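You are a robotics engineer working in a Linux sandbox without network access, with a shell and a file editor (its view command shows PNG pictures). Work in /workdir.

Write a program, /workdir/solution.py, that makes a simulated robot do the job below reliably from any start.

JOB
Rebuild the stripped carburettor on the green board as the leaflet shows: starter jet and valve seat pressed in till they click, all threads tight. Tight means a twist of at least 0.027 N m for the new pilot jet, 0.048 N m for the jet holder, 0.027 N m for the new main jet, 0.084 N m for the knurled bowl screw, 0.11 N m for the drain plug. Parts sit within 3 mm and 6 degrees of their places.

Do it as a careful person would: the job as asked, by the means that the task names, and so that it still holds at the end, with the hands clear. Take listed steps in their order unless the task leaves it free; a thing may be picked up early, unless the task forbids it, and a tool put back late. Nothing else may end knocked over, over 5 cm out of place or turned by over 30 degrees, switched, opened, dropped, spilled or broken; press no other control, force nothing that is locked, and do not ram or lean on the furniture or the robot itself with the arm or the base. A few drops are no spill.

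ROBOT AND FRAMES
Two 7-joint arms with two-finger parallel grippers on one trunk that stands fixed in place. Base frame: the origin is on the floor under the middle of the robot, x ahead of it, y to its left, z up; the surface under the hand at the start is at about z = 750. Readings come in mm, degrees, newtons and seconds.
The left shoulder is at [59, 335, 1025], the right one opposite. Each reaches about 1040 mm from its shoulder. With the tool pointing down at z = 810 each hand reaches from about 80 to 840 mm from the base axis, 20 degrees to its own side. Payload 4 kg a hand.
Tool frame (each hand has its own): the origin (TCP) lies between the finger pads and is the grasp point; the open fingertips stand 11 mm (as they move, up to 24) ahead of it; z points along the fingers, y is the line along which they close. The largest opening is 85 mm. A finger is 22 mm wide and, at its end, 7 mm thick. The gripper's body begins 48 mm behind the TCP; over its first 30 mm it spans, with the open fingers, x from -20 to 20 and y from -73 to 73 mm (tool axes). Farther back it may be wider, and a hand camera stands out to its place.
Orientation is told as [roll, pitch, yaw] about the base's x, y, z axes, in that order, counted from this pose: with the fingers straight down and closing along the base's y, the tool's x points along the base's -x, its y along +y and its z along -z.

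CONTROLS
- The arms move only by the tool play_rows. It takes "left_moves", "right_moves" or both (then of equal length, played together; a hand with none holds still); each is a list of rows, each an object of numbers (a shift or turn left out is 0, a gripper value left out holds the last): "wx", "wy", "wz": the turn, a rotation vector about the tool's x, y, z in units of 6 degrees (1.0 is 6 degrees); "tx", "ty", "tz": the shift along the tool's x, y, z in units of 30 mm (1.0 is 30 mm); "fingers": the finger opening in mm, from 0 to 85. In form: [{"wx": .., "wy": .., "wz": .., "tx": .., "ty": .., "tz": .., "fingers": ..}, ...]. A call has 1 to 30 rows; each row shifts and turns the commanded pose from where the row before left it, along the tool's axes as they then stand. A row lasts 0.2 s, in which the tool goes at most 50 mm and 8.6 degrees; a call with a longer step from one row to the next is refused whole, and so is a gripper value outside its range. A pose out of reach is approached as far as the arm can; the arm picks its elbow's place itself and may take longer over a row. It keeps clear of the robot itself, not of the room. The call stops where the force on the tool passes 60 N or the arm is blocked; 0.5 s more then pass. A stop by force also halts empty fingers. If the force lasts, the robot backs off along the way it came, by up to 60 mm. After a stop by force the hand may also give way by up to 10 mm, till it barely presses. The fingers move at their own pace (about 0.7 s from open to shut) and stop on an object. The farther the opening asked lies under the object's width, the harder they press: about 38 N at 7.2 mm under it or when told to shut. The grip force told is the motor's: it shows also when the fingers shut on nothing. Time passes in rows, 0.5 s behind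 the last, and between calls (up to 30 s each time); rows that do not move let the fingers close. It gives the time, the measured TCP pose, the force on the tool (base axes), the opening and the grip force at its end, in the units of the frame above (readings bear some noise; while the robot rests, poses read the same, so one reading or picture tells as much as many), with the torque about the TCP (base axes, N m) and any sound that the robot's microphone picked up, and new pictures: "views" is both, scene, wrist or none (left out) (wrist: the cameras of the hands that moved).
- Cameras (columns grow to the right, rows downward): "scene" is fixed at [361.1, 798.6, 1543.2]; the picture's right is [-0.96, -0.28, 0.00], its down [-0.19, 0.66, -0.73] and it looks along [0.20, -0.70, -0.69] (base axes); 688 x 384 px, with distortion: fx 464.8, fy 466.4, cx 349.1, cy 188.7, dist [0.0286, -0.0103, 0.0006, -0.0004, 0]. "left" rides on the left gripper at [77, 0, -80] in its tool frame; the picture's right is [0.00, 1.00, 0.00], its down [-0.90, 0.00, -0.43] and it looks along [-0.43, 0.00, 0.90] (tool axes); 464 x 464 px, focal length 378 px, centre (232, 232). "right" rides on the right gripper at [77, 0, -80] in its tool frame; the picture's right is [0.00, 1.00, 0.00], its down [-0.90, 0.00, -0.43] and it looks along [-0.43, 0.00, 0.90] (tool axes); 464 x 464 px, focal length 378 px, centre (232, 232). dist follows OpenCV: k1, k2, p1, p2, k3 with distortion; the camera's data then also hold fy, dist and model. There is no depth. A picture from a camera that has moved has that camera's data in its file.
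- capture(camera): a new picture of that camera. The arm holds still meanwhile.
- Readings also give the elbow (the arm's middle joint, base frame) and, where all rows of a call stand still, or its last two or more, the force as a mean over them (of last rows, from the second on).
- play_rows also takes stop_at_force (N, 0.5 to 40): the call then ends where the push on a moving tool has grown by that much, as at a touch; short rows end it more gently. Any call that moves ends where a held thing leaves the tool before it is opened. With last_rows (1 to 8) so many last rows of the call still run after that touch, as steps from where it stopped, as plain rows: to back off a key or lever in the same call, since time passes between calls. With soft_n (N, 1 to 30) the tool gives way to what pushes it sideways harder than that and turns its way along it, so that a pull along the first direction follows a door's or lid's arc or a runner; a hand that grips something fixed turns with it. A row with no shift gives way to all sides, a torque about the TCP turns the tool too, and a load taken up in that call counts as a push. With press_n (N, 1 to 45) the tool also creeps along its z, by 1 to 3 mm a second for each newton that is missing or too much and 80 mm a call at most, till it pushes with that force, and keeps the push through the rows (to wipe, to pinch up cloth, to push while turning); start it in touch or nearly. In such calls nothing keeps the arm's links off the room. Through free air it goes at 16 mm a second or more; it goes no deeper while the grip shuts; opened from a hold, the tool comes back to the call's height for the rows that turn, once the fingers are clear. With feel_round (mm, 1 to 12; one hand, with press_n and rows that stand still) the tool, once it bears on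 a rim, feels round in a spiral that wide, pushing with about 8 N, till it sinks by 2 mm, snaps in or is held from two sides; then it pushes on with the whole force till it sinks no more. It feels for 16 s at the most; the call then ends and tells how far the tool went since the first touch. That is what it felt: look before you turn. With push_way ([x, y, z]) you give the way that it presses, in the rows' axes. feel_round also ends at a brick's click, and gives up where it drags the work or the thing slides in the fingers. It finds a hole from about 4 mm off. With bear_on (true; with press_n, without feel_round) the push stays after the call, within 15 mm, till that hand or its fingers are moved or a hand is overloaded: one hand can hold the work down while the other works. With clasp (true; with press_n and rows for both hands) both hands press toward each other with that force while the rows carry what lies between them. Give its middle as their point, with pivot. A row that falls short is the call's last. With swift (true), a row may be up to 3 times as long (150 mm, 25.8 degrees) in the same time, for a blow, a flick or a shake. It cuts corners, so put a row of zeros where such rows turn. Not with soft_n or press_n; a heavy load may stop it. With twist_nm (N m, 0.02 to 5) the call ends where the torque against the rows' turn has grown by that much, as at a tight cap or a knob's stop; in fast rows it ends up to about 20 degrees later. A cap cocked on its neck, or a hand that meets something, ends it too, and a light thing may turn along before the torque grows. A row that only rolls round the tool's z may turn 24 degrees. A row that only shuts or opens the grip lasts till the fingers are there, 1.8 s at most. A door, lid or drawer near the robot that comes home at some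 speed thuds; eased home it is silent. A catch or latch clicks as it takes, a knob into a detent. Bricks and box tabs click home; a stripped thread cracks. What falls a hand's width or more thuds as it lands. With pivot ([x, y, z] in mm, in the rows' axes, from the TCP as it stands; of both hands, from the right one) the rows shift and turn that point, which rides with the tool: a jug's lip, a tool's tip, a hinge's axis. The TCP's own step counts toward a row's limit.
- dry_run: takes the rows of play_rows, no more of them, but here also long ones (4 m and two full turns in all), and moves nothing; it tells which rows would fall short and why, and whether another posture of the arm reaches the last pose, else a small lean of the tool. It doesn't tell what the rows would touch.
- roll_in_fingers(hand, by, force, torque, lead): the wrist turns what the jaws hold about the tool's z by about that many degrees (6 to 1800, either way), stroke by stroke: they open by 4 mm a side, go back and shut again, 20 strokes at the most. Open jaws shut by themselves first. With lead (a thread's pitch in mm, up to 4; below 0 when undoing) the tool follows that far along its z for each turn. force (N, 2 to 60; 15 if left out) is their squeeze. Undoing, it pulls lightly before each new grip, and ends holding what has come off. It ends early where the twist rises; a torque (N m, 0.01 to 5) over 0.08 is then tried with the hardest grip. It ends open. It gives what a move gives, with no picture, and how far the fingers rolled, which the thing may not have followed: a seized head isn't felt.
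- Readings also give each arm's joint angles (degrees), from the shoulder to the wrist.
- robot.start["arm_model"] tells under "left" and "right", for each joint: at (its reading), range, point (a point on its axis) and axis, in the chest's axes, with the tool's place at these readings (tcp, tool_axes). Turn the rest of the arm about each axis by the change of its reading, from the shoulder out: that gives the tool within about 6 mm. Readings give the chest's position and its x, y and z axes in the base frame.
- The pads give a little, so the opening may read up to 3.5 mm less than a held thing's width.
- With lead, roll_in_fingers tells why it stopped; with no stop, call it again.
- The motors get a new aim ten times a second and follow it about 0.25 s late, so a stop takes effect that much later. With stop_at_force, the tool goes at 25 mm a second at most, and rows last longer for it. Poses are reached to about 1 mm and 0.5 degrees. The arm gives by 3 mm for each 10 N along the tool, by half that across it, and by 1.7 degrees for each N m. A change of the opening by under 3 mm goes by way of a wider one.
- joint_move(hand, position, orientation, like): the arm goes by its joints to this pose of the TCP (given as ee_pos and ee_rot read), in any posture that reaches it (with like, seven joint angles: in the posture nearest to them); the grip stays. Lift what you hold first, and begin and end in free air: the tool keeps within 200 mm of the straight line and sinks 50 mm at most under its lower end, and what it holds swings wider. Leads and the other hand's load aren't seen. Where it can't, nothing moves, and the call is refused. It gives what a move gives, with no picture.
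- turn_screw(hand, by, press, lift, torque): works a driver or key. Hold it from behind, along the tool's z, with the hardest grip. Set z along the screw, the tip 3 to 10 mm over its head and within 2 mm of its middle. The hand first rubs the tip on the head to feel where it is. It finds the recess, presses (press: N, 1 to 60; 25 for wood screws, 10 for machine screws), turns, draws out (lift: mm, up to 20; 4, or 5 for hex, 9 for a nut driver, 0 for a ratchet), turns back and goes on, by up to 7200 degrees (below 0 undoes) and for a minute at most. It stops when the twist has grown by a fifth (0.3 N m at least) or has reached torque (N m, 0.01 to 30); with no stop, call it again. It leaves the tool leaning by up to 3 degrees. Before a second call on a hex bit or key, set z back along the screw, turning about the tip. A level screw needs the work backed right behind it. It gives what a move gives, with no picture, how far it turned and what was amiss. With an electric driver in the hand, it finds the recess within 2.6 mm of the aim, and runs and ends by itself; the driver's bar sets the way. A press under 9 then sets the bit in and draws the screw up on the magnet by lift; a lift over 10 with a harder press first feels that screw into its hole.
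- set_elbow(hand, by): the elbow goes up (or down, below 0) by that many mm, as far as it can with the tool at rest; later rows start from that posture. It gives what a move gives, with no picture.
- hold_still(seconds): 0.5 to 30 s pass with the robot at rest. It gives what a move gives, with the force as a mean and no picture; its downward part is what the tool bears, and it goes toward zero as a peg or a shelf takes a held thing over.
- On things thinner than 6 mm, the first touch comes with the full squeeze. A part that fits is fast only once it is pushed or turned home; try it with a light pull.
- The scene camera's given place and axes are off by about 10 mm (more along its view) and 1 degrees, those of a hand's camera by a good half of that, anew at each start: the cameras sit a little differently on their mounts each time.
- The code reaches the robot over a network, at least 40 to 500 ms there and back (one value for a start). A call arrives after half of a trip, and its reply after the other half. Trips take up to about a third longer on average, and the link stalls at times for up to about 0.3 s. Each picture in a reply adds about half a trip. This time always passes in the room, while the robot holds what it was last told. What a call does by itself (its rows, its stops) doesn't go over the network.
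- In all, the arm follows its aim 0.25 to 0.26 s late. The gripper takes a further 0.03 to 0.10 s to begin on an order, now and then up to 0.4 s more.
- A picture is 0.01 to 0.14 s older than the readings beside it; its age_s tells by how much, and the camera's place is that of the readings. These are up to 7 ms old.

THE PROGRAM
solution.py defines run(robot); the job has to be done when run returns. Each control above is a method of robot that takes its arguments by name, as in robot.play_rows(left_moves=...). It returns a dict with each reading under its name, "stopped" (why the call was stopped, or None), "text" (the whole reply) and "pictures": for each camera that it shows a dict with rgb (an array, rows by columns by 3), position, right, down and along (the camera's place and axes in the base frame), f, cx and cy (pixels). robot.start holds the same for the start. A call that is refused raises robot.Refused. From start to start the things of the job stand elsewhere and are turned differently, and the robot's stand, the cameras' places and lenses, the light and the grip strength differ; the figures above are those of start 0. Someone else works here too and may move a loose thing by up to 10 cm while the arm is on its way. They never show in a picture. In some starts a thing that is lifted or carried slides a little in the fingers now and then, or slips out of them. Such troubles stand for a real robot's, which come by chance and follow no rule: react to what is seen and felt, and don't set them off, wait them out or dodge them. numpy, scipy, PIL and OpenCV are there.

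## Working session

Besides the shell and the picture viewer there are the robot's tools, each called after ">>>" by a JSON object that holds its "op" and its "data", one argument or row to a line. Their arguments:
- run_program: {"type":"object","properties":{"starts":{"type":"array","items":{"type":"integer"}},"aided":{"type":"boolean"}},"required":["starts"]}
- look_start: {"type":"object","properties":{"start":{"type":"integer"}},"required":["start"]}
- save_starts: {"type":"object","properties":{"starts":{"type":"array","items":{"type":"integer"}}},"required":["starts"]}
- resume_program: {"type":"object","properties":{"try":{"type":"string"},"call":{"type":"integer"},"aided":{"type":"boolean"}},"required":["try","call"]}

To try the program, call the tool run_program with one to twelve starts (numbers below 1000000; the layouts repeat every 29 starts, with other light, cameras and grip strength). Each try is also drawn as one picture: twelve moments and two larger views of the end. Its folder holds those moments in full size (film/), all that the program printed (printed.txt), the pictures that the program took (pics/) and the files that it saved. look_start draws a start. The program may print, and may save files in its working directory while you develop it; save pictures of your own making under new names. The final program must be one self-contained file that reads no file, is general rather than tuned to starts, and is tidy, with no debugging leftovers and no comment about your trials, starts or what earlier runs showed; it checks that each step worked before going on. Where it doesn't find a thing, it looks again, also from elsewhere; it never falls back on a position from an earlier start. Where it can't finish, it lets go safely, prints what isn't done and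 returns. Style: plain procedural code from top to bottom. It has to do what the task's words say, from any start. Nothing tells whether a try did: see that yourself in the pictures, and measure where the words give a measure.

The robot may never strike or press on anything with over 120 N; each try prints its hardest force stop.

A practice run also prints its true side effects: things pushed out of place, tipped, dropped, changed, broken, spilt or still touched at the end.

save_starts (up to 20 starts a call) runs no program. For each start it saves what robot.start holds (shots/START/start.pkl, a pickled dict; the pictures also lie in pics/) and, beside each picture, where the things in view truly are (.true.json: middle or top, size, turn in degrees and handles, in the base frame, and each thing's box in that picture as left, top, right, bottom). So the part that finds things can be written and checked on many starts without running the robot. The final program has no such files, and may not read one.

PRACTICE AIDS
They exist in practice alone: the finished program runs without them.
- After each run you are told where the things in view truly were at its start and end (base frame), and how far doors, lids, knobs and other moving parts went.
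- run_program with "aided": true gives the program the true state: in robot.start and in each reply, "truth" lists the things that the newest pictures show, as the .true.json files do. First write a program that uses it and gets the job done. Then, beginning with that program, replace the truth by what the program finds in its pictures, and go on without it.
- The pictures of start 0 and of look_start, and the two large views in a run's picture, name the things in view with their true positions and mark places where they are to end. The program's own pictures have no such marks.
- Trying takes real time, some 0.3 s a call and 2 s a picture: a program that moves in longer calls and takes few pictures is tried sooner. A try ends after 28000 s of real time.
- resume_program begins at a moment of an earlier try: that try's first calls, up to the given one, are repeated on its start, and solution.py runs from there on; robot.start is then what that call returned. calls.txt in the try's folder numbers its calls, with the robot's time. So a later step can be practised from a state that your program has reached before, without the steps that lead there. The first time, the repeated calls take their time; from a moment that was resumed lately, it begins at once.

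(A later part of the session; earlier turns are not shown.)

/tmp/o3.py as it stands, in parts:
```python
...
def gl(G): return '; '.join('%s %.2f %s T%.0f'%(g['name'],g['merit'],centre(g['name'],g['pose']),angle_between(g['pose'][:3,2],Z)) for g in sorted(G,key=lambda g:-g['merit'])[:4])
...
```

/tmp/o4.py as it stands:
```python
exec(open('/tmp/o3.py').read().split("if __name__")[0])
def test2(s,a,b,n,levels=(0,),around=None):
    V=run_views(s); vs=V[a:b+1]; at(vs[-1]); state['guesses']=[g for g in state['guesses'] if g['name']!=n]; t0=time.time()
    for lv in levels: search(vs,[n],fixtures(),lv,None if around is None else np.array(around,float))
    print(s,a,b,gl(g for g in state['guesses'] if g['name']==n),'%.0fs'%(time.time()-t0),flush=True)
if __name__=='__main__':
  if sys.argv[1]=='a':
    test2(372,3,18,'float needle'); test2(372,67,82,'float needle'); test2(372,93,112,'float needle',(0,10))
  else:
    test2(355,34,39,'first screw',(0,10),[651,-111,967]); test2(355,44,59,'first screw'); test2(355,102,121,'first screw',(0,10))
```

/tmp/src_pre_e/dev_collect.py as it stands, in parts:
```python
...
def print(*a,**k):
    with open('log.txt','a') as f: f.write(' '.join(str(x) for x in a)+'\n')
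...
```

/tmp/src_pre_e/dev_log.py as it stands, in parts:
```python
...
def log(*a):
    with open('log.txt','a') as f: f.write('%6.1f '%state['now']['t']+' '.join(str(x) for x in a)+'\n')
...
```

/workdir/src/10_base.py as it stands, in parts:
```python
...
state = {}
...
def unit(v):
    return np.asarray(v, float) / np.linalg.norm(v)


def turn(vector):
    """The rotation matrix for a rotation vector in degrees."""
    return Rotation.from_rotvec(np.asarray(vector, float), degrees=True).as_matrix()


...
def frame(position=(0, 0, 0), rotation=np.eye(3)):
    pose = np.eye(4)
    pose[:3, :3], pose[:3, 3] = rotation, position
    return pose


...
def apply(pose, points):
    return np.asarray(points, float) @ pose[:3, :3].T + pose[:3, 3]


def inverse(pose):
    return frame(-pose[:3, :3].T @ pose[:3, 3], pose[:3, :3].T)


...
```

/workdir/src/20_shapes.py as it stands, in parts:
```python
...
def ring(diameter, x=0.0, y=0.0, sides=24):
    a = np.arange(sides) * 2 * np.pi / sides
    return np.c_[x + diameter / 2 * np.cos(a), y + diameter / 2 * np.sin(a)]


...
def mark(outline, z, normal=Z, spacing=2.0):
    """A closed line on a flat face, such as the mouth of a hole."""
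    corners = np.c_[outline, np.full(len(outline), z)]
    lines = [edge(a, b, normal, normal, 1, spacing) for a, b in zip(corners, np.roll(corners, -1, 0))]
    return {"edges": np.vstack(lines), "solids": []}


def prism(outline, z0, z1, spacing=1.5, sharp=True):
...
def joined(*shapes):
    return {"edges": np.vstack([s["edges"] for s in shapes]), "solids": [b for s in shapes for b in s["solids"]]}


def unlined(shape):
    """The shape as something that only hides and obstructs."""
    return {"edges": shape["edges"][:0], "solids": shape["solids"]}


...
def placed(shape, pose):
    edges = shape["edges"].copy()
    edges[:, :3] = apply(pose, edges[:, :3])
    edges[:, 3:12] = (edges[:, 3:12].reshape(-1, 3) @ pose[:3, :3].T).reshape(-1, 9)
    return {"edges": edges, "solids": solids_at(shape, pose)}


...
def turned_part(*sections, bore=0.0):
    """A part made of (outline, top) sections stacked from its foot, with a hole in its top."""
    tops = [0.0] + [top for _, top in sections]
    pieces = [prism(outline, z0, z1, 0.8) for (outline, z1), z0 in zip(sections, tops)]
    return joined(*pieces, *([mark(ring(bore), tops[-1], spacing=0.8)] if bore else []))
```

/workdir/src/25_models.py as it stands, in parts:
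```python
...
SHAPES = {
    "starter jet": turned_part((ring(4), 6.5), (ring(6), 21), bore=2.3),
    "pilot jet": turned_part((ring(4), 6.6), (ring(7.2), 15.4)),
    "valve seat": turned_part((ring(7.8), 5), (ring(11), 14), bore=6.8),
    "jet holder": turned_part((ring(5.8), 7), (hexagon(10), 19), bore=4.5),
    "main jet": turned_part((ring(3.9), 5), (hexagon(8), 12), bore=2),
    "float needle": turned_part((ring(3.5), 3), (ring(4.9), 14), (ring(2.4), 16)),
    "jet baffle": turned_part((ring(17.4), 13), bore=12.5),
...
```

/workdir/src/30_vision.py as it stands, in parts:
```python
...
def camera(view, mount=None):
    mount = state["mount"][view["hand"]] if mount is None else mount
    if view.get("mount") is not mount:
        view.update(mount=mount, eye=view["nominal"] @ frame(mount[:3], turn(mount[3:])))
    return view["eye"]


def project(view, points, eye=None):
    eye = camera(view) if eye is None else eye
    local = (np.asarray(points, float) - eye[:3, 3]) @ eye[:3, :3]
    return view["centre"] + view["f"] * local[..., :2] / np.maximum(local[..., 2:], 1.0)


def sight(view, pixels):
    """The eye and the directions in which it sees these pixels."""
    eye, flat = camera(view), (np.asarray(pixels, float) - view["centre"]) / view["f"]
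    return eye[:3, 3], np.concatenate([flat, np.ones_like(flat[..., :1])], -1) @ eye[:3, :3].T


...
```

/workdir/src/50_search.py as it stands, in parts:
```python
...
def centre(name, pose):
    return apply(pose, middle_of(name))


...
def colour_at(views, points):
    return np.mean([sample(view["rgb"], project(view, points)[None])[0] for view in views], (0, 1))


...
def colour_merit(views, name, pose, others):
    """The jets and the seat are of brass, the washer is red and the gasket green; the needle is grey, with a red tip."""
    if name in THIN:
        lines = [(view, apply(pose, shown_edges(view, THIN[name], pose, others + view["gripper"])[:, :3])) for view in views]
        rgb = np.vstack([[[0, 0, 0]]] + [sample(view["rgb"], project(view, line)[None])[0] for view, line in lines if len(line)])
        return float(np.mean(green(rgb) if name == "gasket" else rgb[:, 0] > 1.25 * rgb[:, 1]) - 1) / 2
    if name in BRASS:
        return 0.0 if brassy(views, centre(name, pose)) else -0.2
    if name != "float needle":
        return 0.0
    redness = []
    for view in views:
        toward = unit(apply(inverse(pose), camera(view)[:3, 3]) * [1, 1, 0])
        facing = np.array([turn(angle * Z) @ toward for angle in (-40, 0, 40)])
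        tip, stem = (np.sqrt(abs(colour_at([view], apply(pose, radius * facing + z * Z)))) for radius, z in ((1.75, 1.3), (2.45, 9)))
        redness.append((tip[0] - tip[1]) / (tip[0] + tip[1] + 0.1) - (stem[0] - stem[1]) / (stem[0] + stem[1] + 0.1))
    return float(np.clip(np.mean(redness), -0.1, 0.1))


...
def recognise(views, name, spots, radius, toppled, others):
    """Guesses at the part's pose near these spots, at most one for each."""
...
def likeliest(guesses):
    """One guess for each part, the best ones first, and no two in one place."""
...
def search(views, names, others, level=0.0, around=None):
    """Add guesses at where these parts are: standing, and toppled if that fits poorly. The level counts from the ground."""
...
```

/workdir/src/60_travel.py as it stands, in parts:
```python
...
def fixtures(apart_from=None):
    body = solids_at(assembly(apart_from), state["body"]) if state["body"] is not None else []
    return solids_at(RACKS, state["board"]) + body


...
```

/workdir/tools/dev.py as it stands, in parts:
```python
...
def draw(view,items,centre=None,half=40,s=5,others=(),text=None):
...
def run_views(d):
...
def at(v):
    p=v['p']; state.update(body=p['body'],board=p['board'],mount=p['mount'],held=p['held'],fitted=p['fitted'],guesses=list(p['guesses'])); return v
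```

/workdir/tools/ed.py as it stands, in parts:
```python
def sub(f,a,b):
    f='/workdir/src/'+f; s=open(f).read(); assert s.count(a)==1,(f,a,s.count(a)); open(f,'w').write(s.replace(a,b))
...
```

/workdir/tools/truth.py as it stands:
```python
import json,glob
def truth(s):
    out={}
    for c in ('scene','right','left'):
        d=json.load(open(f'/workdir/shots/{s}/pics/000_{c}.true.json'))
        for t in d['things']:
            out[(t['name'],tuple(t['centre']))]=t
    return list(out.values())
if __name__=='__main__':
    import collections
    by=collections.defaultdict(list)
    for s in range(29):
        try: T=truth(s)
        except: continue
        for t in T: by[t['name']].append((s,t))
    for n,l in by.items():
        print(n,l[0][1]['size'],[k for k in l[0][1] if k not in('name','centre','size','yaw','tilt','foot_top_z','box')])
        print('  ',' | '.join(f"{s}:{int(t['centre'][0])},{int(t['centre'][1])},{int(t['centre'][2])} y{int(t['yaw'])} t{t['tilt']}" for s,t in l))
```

```bash
cd /workdir; export OMP_NUM_THREADS=1 OPENBLAS_NUM_THREADS=1; cat > /tmp/n1.py <<'EOF'
exec(open('/workdir/tools/dev.py').read())
import re
def red(views,pose):
    r=[]
    for view in views:
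        toward = unit(apply(inverse(pose), camera(view)[:3, 3]) * [1, 1, 0])
        facing = np.array([turn(angle * Z) @ toward for angle in (-40, 0, 40)])
        tip, stem = (np.sqrt(abs(colour_at([view], apply(pose, radius * facing + z * Z)))) for radius, z in ((1.75, 1.3), (2.45, 9)))
        r.append((tip[0] - tip[1]) / (tip[0] + tip[1] + 0.1) - (stem[0] - stem[1]) / (stem[0] + stem[1] + 0.1))
    return np.array(r)
N='float needle'
for s in eval(sys.argv[1]):
    V=run_views(s); L=open(sorted(glob.glob(f'/workdir/runs/*_start{s}'))[-1]+'/log.txt').read()
    for m in re.finditer(r'inspect #(\d+) float needle -> (.*?)\|',L):
        i=int(m[1]); vs=[V[i-1],V[i]]; at(vs[-1]); state['empty']=[]
        g=likeliest(state['guesses']).get(N)
        eye,ray=sight(vs[1],vs[1]['centre']); spot=centre(N,g['pose']) if g else None
        if spot is None or np.linalg.norm(project(vs[1],spot)-232)>30: print(s,i,'?'); continue
        out=[]
        for top in (0,1):
            for q in recognise(vs,N,[spot],6,top,fixtures()):
                out.append('%s %.2f raw %.2f red %s %s'%('T' if top else 'U',q['merit'],q['merit']-colour_merit(vs,N,q['pose'],[])+.1*(q['pose'][2,2]<.8),red(vs,q['pose']),centre(N,q['pose']).round()))
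        print(s,i,'survey %.2f'%g['merit'],spot.round(),'|',' ; '.join(out),flush=True)
EOF
python3 /tmp/n1.py "[441]" > /tmp/o1 & python3 /tmp/n1.py "[440,435,436,437,438,439,442,443,444]"; wait; cat /tmp/o1
```

```text
440 57 survey 0.38 [459. 127. 758.] | U 0.50 raw 0.47 red [0.03 0.03] [459. 127. 758.] ; T 0.51 raw 0.48 red [0.03 0.03] [459. 127. 757.]
440 62 survey 0.30 [738.  72. 752.] | 
440 64 survey 0.30 [ 706. -298.  758.] | 
440 66 survey 0.28 [736. -64. 752.] | 
440 68 survey 0.28 [632.  -2. 773.] | 
440 70 survey 0.28 [738.   1. 758.] | 
440 72 survey 0.27 [ 730. -312.  758.] | 
440 90 survey 0.38 [462. 135. 752.] | T 0.31 raw 0.31 red [0.21 0.14] [462. 135. 752.]
440 92 survey 0.34 [729.  55. 758.] | 
440 94 survey 0.32 [736. -64. 752.] | 
440 98 survey 1.00 [485. -55. 764.] | T 0.30 raw 0.34 red [ 0.17 -0.05] [490. -51. 764.]
440 100 survey 0.30 [ 706. -298.  758.] | 
440 104 survey 1.00 [484. -55. 769.] | U 0.64 raw 0.54 red [0.11 0.14] [483. -55. 770.]
435 55 survey 0.50 [662. 151. 770.] | U 0.57 raw 0.50 red [0.06 0.07] [661. 150. 770.]
436 57 survey 0.38 [ 462. -139.  758.] | U 0.44 raw 0.44 red [-0.01  0.  ] [ 462. -139.  758.] ; T 0.38 raw 0.38 red [-0.01  0.02] [ 462. -139.  758.]
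436 61 survey 1.00 [486.  20. 770.] | U 0.69 raw 0.59 red [0.11 0.14] [487.  21. 770.]
437 60 survey 0.49 [572.  -9. 770.] | U 0.59 raw 0.50 red [0.07 0.11] [573.  -9. 770.]
438 66 survey 0.32 [495.  49. 758.] | U 0.62 raw 0.58 red [0.03 0.03] [495.  49. 758.]
439 63 survey 0.52 [708. 142. 770.] | U 0.62 raw 0.52 red [0.11 0.11] [708. 141. 770.]
442 66 survey 0.43 [447. 322. 758.] | U 0.56 raw 0.50 red [0.08 0.04] [447. 323. 758.]
443 62 survey 0.54 [696.  98. 770.] | U 0.65 raw 0.55 red [0.15 0.1 ] [696.  98. 770.]
444 71 survey 0.42 [503.   6. 758.] | U 0.45 raw 0.39 red [0.08 0.05] [503.   6. 758.] ; T 0.40 raw 0.35 red [0.1  0.01] [503.   6. 757.]
441 55 survey 0.44 [566. 316. 758.] | U 0.59 raw 0.52 red [0.1  0.05] [565. 317. 758.]
441 75 survey 1.00 [564. 317. 758.] | U 0.58 raw 0.52 red [0.05 0.08] [564. 317. 758.] ; T 0.31 raw 0.31 red [-0.    0.01] [564. 320. 758.]
441 85 survey 0.26 [ 780. -412.  758.] | 
441 95 survey 0.26 [590. -23. 873.] | 
441 113 survey 0.42 [757. 138. 764.] | U 0.31 raw 0.21 red [0.  0.2] [759. 135. 770.] ; T 0.35 raw 0.35 red [0.02 0.25] [757. 137. 764.]
441 118 survey 0.30 [ 757. -398.  758.] | 
441 120 survey 0.30 [771. 361. 758.] | 
441 122 survey 0.28 [779. -45. 758.] | 
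441 124 survey 0.27 [ 765. -171.  770.] | 
441 142 survey 0.38 [756. 136. 764.] | U 0.33 raw 0.26 red [0.13 0.01] [760. 134. 770.] ; T 0.41 raw 0.41 red [0.2 0. ] [757. 135. 764.]
441 144 survey 0.35 [775. 360. 752.] | 
441 149 survey 0.28 [ 757. -398.  758.] | 
441 151 survey 0.28 [781. -45. 753.] | 
441 153 survey 0.26 [780. -11. 757.] | 
441 171 survey 0.35 [783. -45. 753.] | 
441 173 survey 0.28 [784. 155. 758.] | 
441 175 survey 0.28 [ 780. -412.  758.] | 
441 177 survey 0.28 [ 757. -398.  758.] | 
441 199 survey 0.31 [787. -29. 752.] | 
441 201 survey 0.31 [757. 134. 765.] | T 0.32 raw 0.32 red [0.05 0.2 ] [758. 133. 764.]
441 203 survey 0.28 [766. 305. 758.] | 
441 205 survey 0.28 [783. -46. 758.] | 
441 207 survey 0.27 [783. -14. 758.] | 
441 227 survey 0.32 [771. 360. 758.] | 
441 229 survey 0.31 [783. -45. 753.] | 
441 231 survey 0.30 [ 757. -398.  758.] | 
441 233 survey 0.28 [792. 155. 758.] | 
441 255 survey 0.33 [789. -46. 753.] | 
441 257 survey 0.31 [766. 304. 758.] | 
441 259 survey 0.30 [779. 178. 752.] | 
441 261 survey 0.29 [756. 134. 765.] | U 0.31 raw 0.23 red [ 0.16 -0.  ] [761. 131. 770.] ; T 0.37 raw 0.38 red [0.04 0.15] [757. 133. 764.]
441 266 survey 0.27 [782. 155. 758.] | 
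441 268 survey 0.26 [ 783. -168.  758.] | 
441 270 survey 0.26 [780. 161. 753.] | 
441 288 survey 0.30 [772. 361. 758.] | 
441 290 survey 0.29 [ 757. -398.  758.] | 
441 292 survey 0.29 [766. 133. 752.] | 
441 294 survey 0.27 [780. -45. 758.] | 
441 296 survey 0.27 [ 780. -412.  758.] | 
441 318 survey 0.37 [773. 361. 752.] | 
441 320 survey 0.30 [781. -13. 758.] | 
441 322 survey 0.29 [789. -45. 758.] | 
441 324 survey 0.27 [779. 176. 752.] | 
441 326 survey 0.26 [787. -28. 752.] | 
441 346 survey 0.34 [771. 361. 758.] | 
441 348 survey 0.32 [779. -46. 758.] | 
441 350 survey 0.31 [756. 133. 764.] | U 0.36 raw 0.27 red [-0.03  0.21] [759. 131. 770.] ; T 0.29 raw 0.33 red [-0.03  0.16] [758. 133. 764.]
```

```bash
cd /workdir; export OMP_NUM_THREADS=1 OPENBLAS_NUM_THREADS=1; cat > /tmp/n2.py <<'EOF'
exec(open('/workdir/tools/dev.py').read())
N='float needle'; ims=[]; im2=[]
for s,i,spot,top in ((441,113,[756.5,135,764],1),(441,142,[756.5,135,764],1),(440,90,[462,135,752],1)):
    V=run_views(s); vs=[V[i-1],V[i]]; at(vs[-1]); q=recognise(vs,N,[np.array(spot,float)],6,top,fixtures())[0]
    for v in vs: ims.append(draw(v,[],centre(N,q['pose']),half=26,s=6)); im2.append(draw(v,[(SHAPES[N],q['pose'])],centre(N,q['pose']),half=26,s=6))
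V=run_views(441); v=at(V[114]); big=draw(v,[],[756.5,135,764],half=26,s=12)
cv2.imwrite('/tmp/a.png',np.vstack([np.hstack(ims),np.hstack(im2),np.hstack([big,draw(at(V[58]),[],centre(N,V[58]['tool']@state['held']['grip']),half=26,s=12),draw(at(V[56]),[],[565,317,758],half=26,s=12)])]))
EOF
python3 /tmp/n2.py
```

```text
(no output)
```

View /tmp/a.png

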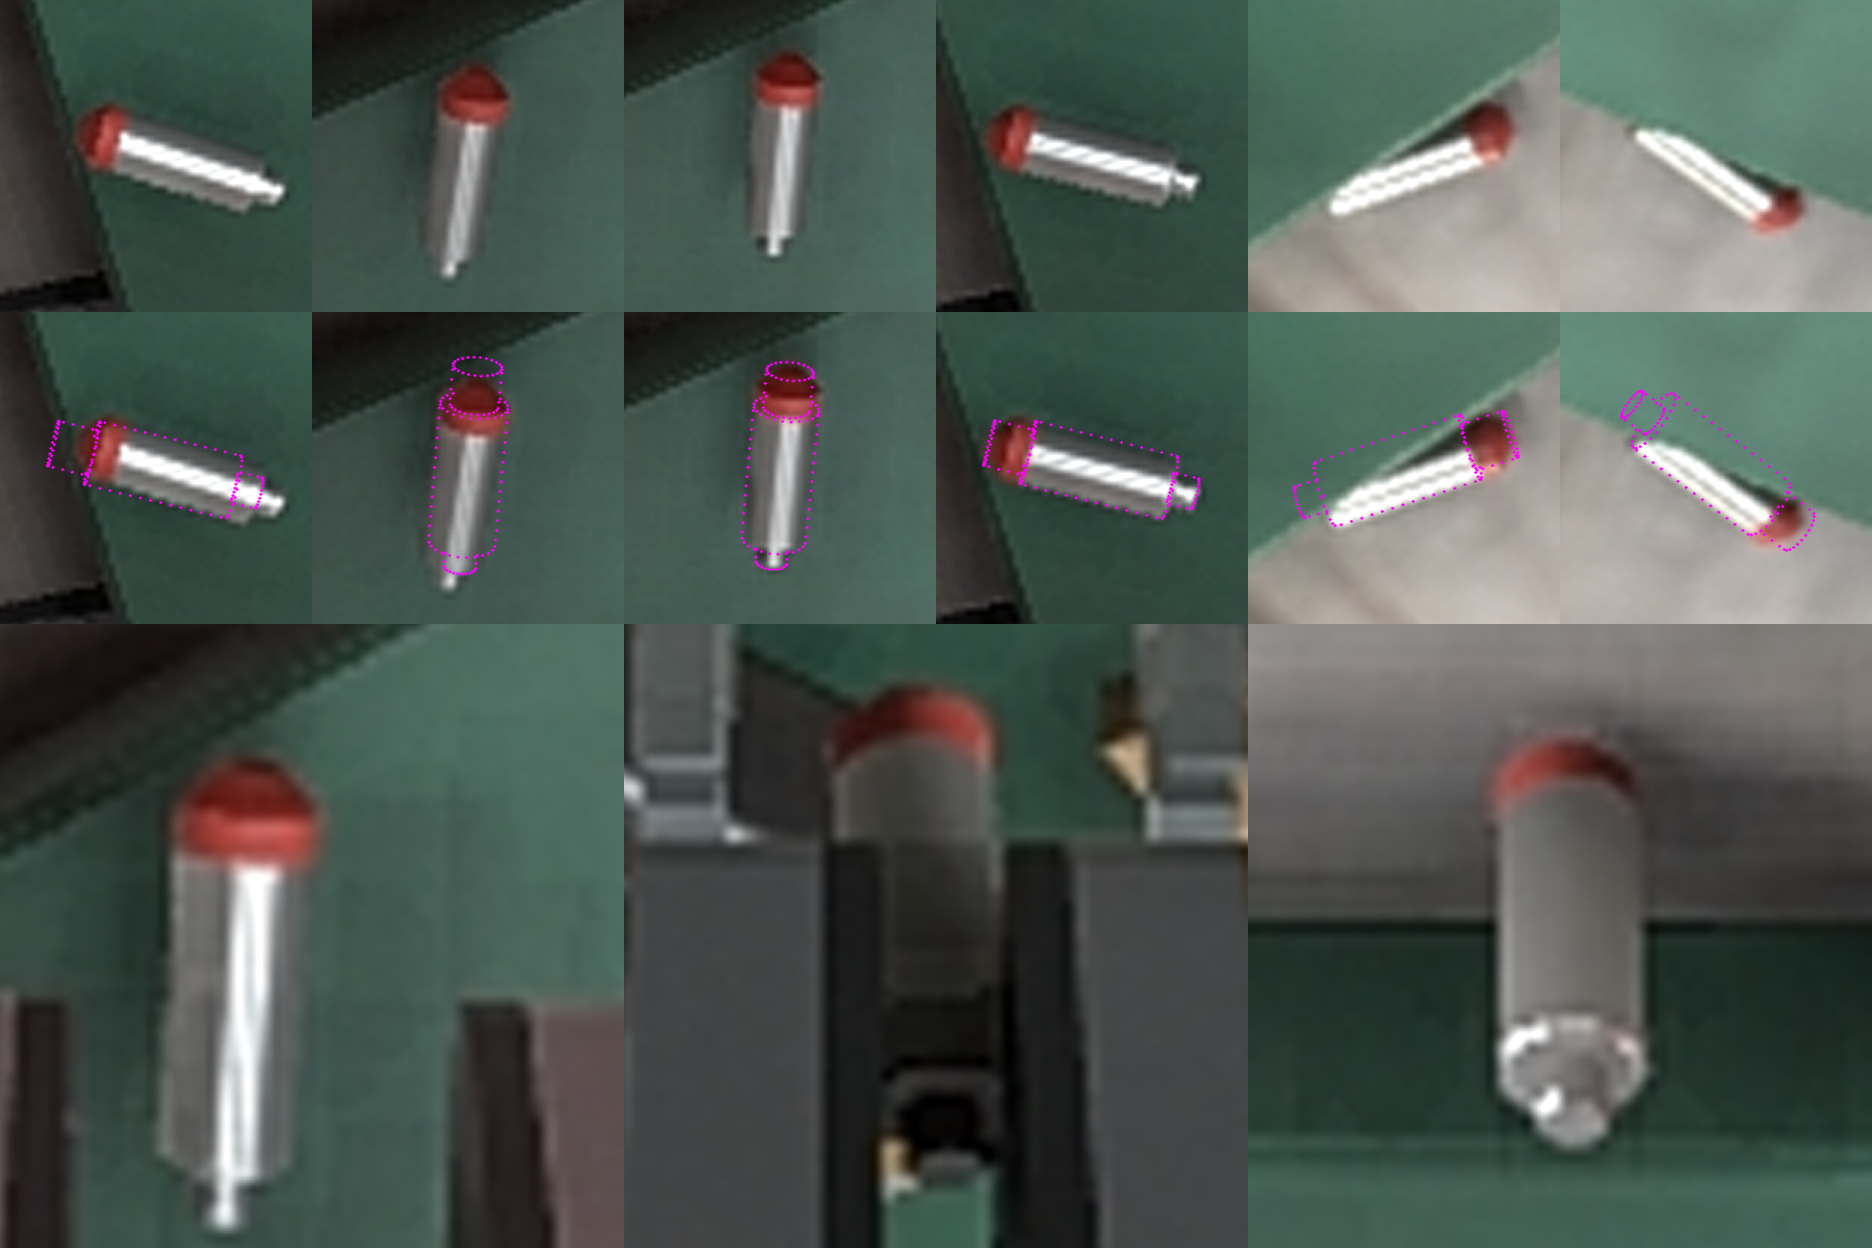

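```bash
cd /workdir; export OMP_NUM_THREADS=1 OPENBLAS_NUM_THREADS=1; cat > /tmp/n3.py <<'EOF'
exec(open('/workdir/tools/dev.py').read())
N='float needle'
def red(views,pose,r0,z0):
    r=[]
    for view in views:
        toward = unit(apply(inverse(pose), camera(view)[:3, 3]) * [1, 1, 0])
        facing = np.array([turn(angle * Z) @ toward for angle in (-40, 0, 40)])
        tip, stem = (np.sqrt(abs(colour_at([view], apply(pose, radius * facing + z * Z)))) for radius, z in ((r0, z0), (2.45, 9)))
        r.append((tip[0] - tip[1]) / (tip[0] + tip[1] + 0.1) - (stem[0] - stem[1]) / (stem[0] + stem[1] + 0.1))
    return np.array(r)
def up(s,z): return placed(s,frame(z*Z))
M={'old':SHAPES[N],
 'a':turned_part((ring(3),1.7),(ring(4.9),3),(ring(4.9),14),(ring(2.3),16)),
 'b':joined(unlined(prism(ring(3),0,1.7)),prism(ring(4.9),1.7,14,.8),mark(ring(4.9),3,spacing=.8),prism(ring(2.3),14,16,.8)),
 'c':joined(unlined(prism(ring(3),0,1.5)),prism(ring(4.9),1.5,3,.8),prism(ring(4.9),3,14,.8),prism(ring(2.3),14,16,.8)),
 'd':turned_part((ring(2.4),1.2),(ring(4.9),3),(ring(4.9),14),(ring(2.3),16)),
}
cases=[(441,113,[756,134.5,764],1),(441,142,[756,134.5,764],1),(441,201,[756,134.5,764],1),(441,261,[756,134.5,764],1),(440,90,[462,135,752],1),(440,98,[490,-51,764],1),(440,57,[459,127,758],0),(436,57,[462,-139,758],0),(444,71,[503,6,758],0),(438,66,[495,49,758],0),(443,62,[696,98,770],0),(437,60,[573,-9,770],0)]
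for s,i,spot,top in cases[int(sys.argv[1])::2]:
    V=run_views(s); vs=[V[i-1],V[i]]; at(vs[-1]); print(s,i,spot)
    for k,sh in M.items():
        SHAPES[N]=sh; q=recognise(vs,N,[np.array(spot,float)],6,top,fixtures())
        if not q: print('  ',k,'-'); continue
        q=q[0]; print('  ',k,'raw %.2f'%(q['merit']-colour_merit(vs,N,q['pose'],[])+.1*top),centre(N,q['pose']).round(1),red(vs,q['pose'],1.75,1.3),red(vs,q['pose'],2.45,2.2))
EOF
python3 /tmp/n3.py 0 > /tmp/o1 & python3 /tmp/n3.py 1; wait; cat /tmp/o1
```

```text
441 142 [756, 134.5, 764]
   old raw 0.41 [756.7 135.3 764.5] [0.2 0. ] [0.31 0.14]
   a raw 0.48 [755.5 136.1 764.4] [0.38 0.28] [0.19 0.2 ]
   b raw 0.49 [755.6 136.1 764.4] [0.37 0.29] [0.19 0.19]
   c raw 0.41 [756.8 135.3 764.5] [ 0.19 -0.  ] [0.3  0.13]
   d raw 0.48 [755.4 136.2 764.3] [0.34 0.24] [0.19 0.2 ]
441 261 [756, 134.5, 764]
   old raw 0.38 [757.4 132.6 764.3] [0.03 0.15] [0.16 0.3 ]
   a raw 0.45 [756.1 133.2 764.4] [0.3  0.36] [0.2  0.21]
   b raw 0.39 [756.7 133.7 764.4] [0.27 0.32] [0.19 0.2 ]
   c raw 0.48 [756.1 133.1 764.3] [0.3  0.35] [0.2 0.2]
   d raw 0.46 [756.  133.3 764.3] [0.28 0.32] [0.2 0.2]
440 98 [490, -51, 764]
   old raw 0.34 [489.7 -51.2 764.3] [ 0.17 -0.05] [0.26 0.06]
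   a raw 0.41 [488.3 -51.9 764.2] [0.22 0.26] [0.15 0.17]
   b raw 0.43 [488.3 -51.9 764.3] [0.23 0.24] [0.15 0.16]
   c raw 0.42 [488.3 -52.  764.2] [0.21 0.26] [0.15 0.17]
   d raw 0.42 [488.1 -51.9 764.2] [0.2  0.24] [0.15 0.17]
436 57 [462, -139, 758]
   old raw 0.44 [ 461.9 -139.3  758. ] [-0.01  0.  ] [-0.01  0.  ]
   a raw 0.39 [ 461.9 -139.3  758. ] [-0.01 -0.  ] [-0.01  0.  ]
   b raw 0.43 [ 462.  -139.3  758. ] [-0.01 -0.  ] [-0.01  0.  ]
   c raw 0.40 [ 461.9 -139.3  758. ] [-0.01 -0.  ] [-0.01  0.  ]
   d raw 0.40 [ 462.  -139.3  758. ] [-0.01 -0.  ] [-0.01  0.  ]
438 66 [495, 49, 758]
   old raw 0.58 [495.3  49.2 758.1] [0.03 0.03] [0.01 0.03]
   a raw 0.61 [495.4  49.1 758.1] [0.03 0.03] [0.01 0.02]
   b raw 0.61 [495.3  49.1 758.1] [0.03 0.03] [0.01 0.03]
   c raw 0.60 [495.3  49.2 758.1] [0.03 0.03] [0.01 0.03]
   d raw 0.60 [495.3  49.2 758.1] [0.03 0.03] [0.01 0.03]
437 60 [573, -9, 770]
   old raw 0.50 [573.   -9.3 769.8] [0.07 0.11] [0.08 0.08]
   a raw 0.52 [573.   -9.3 769.7] [0.07 0.11] [0.08 0.08]
   b raw 0.52 [572.9  -9.3 769.8] [0.07 0.11] [0.08 0.09]
   c raw 0.52 [572.9  -9.3 769.8] [0.07 0.11] [0.08 0.08]
   d raw 0.52 [572.9  -9.3 769.8] [0.07 0.11] [0.08 0.09]
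441 113 [756, 134.5, 764]
   old raw 0.36 [757.1 137.4 764.3] [0.02 0.24] [0.16 0.28]
   a raw 0.42 [755.9 138.  764.2] [0.25 0.26] [0.18 0.19]
   b raw 0.43 [755.9 138.  764.3] [0.24 0.25] [0.18 0.18]
   c raw 0.42 [755.9 138.1 764.2] [0.26 0.24] [0.18 0.18]
   d raw 0.42 [755.8 138.1 764.2] [0.25 0.22] [0.19 0.16]
441 201 [756, 134.5, 764]
   old raw 0.37 [757.3 132.6 764.3] [0.03 0.18] [0.15 0.27]
   a raw 0.42 [756.  133.3 764.2] [0.29 0.28] [0.2  0.19]
   b raw 0.42 [756.1 133.2 764.3] [0.28 0.29] [0.19 0.2 ]
   c raw 0.43 [755.9 133.4 764.2] [0.28 0.26] [0.2  0.19]
   d raw 0.43 [755.8 133.4 764.2] [0.26 0.22] [0.2  0.17]
440 90 [462, 135, 752]
   old raw 0.31 [461.5 134.9 752.4] [0.21 0.15] [0.12 0.14]
   a -
   b -
   c -
   d -
440 57 [459, 127, 758]
   old raw 0.48 [459.3 126.8 757.7] [0.03 0.03] [0.04 0.04]
   a raw 0.49 [459.2 126.8 757.7] [0.03 0.03] [0.04 0.04]
   b raw 0.50 [459.2 126.7 757.7] [0.03 0.03] [0.04 0.04]
   c raw 0.50 [459.2 126.7 757.6] [0.03 0.03] [0.04 0.04]
   d raw 0.51 [459.2 126.7 757.6] [0.03 0.03] [0.04 0.04]
444 71 [503, 6, 758]
   old raw 0.38 [502.9   6.1 757.9] [0.09 0.04] [0.06 0.06]
   a raw 0.41 [502.9   6.1 757.8] [0.09 0.04] [0.06 0.06]
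   b raw 0.31 [504.7   6.8 758. ] [ 0.01 -0.01] [ 0.02 -0.01]
   c raw 0.40 [502.9   6.1 757.8] [0.09 0.04] [0.06 0.06]
   d raw 0.40 [502.9   6.1 757.9] [0.09 0.03] [0.06 0.06]
443 62 [696, 98, 770]
   old raw 0.55 [696.4  97.7 769.8] [0.15 0.1 ] [0.13 0.11]
   a raw 0.56 [696.4  97.7 769.7] [0.15 0.11] [0.13 0.1 ]
   b raw 0.57 [696.4  97.7 769.7] [0.15 0.1 ] [0.13 0.11]
   c raw 0.56 [696.4  97.7 769.7] [0.15 0.1 ] [0.13 0.11]
   d raw 0.56 [696.4  97.8 769.7] [0.15 0.1 ] [0.13 0.11]
```

```bash
cd /workdir; export OMP_NUM_THREADS=1 OPENBLAS_NUM_THREADS=1; cat > /tmp/e3.py <<'EOF'
exec(open('/workdir/tools/ed.py').read())
sub('25_models.py','turned_part((ring(3.5), 3), (ring(4.9), 14), (ring(2.4), 16))','turned_part((ring(3), 1.7), (ring(4.9), 3), (ring(4.9), 14), (ring(2.3), 16))')
sub('50_search.py','np.clip(np.mean(redness), -0.1, 0.1)','np.clip(np.mean(redness), -0.1, 0.2)')
EOF
python3 /tmp/e3.py; cat > /tmp/n4.py <<'EOF'
exec(open('/tmp/o4.py').read().split("if __name__=='__main__':\n  if")[0])
N='float needle'
def top(s,a,b,lv=(0,)):
    V=run_views(s); vs=V[a:b+1]; at(vs[-1]); state['guesses']=[g for g in state['guesses'] if g['name']!=N]; t0=time.time()
    for l in lv: search(vs,[N],fixtures(),l,None)
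    print(s,a,b,gl(sorted((g for g in state['guesses'] if g['name']==N),key=lambda g:-g['merit'])[:4]),'%.0fs'%(time.time()-t0),flush=True)
if sys.argv[1]=='0':
    V=run_views(440); vs=[V[89],V[90]]; at(vs[-1]); print(gl(recognise(vs,N,[np.array([462,135,752.])],6,1,fixtures())))
    for c in ((441,96,111),(441,154,169),(441,178,197),(440,73,88),(441,3,18),(440,3,18)): top(*c)
else:
    for s in (435,436,437,438,442,444): top(s,3,18)
EOF
python3 /tmp/n4.py 0 > /tmp/o1 & python3 /tmp/n4.py 1; wait; cat /tmp/o1
```

```text
435 3 18 float needle 0.49 [488.02 128.98 770.03] T0; float needle 0.42 [662.14 152.05 770.05] T0; float needle 0.37 [633.73  47.14 769.71] T0; float needle 0.35 [ 705.72 -446.94  757.95] T0 26s
436 3 18 float needle 0.39 [456.69 -63.82 756.53] T11; float needle 0.37 [457.37 -64.17 757.99] T0; float needle 0.34 [ 717.79 -249.41  752.49] T90; float needle 0.34 [ 703.94 -445.87  757.95] T0 23s
437 3 18 float needle 0.55 [ 525.11 -215.85  770.  ] T0; float needle 0.46 [572.85  -9.37 769.65] T0; float needle 0.43 [ 580.64 -150.93  769.93] T0; float needle 0.40 [498.76 146.2  757.94] T0 8s
438 3 18 float needle 0.38 [493.98  48.8  757.96] T0; float needle 0.38 [721.16 297.92 770.03] T0; float needle 0.36 [606.37 321.48 758.09] T0; float needle 0.36 [ 545.47 -133.22  769.95] T0 27s
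442 3 18 float needle 0.46 [446.51 322.43 757.63] T0; float needle 0.41 [534.23  64.54 769.92] T0; float needle 0.37 [ 705.57 -348.51  757.97] T0; float needle 0.36 [476.82  51.36 769.86] T0 24s
444 3 18 float needle 0.46 [502.12   5.14 757.76] T0; float needle 0.41 [737.35 281.82 757.99] T0; float needle 0.37 [502.69   5.24 756.06] T7; float needle 0.35 [ 485.59 -153.65  757.96] T0 20s
float needle 0.27 [459.18 135.02 752.42] T90
441 96 111 float needle 0.45 [756.93 138.51 764.16] T91; float needle 0.37 [ 756.62 -397.86  757.82] T0; float needle 0.32 [ 764.71 -171.54  769.98] T0; float needle 0.30 [765.91 132.46 764.34] T91 22s
441 154 169 float needle 0.46 [756.8  133.62 764.48] T90; float needle 0.34 [ 756.45 -398.04  757.8 ] T0; float needle 0.32 [783.24 -45.27 752.5 ] T90; float needle 0.31 [ 779.19 -411.51  757.99] T0 19s
441 178 197 float needle 0.47 [756.86 133.83 764.63] T90; float needle 0.30 [787.31 -28.69 752.23] T91; float needle 0.29 [789.41 173.23 758.01] T0; float needle 0.28 [766.45 304.79 757.97] T0 26s
440 73 88 float needle 0.37 [ 706.73 -298.12  757.82] T0; float needle 0.36 [728.93  55.12 757.99] T0; float needle 0.34 [492.32  91.38 769.86] T0; float needle 0.33 [460.54 126.6  769.99] T0 22s
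441 3 18 float needle 0.45 [566.65 317.3  757.85] T0; float needle 0.39 [683.4  -41.93 770.19] T0; float needle 0.38 [537.63 265.46 769.82] T0; float needle 0.35 [ 486.45 -202.17  757.85] T0 22s
440 3 18 float needle 0.48 [486.89 264.67 770.  ] T0; float needle 0.39 [723.77 -68.71 757.99] T0; float needle 0.37 [458.36 126.53 760.11] T2; float needle 0.37 [471.67 -12.19 770.01] T0 19s
```

```bash
cd /workdir && ls && wc -l src/* && cat mk
```

```text
lg
mk
pics
runs
shots
solution.py
src
start0
tools
v
   245 src/10_base.py
   158 src/20_shapes.py
   115 src/25_models.py
   195 src/30_vision.py
    37 src/40_world.py
   289 src/50_search.py
   227 src/60_travel.py
   276 src/70_plan.py
   418 src/80_handle.py
    89 src/dev_collect.py
    79 src/dev_drop.py
    87 src/dev_log.py
    38 src/dev_survey.py
   212 src/dev_util.py
    41 src/dev_x.py
    57 src/dev_x2.py
  2563 total
#!/bin/sh
cd /workdir && cat src/[0-9]*.py $(for f in "$@"; do echo src/$f.py; done) > solution.py && python3 -c "import solution"
```

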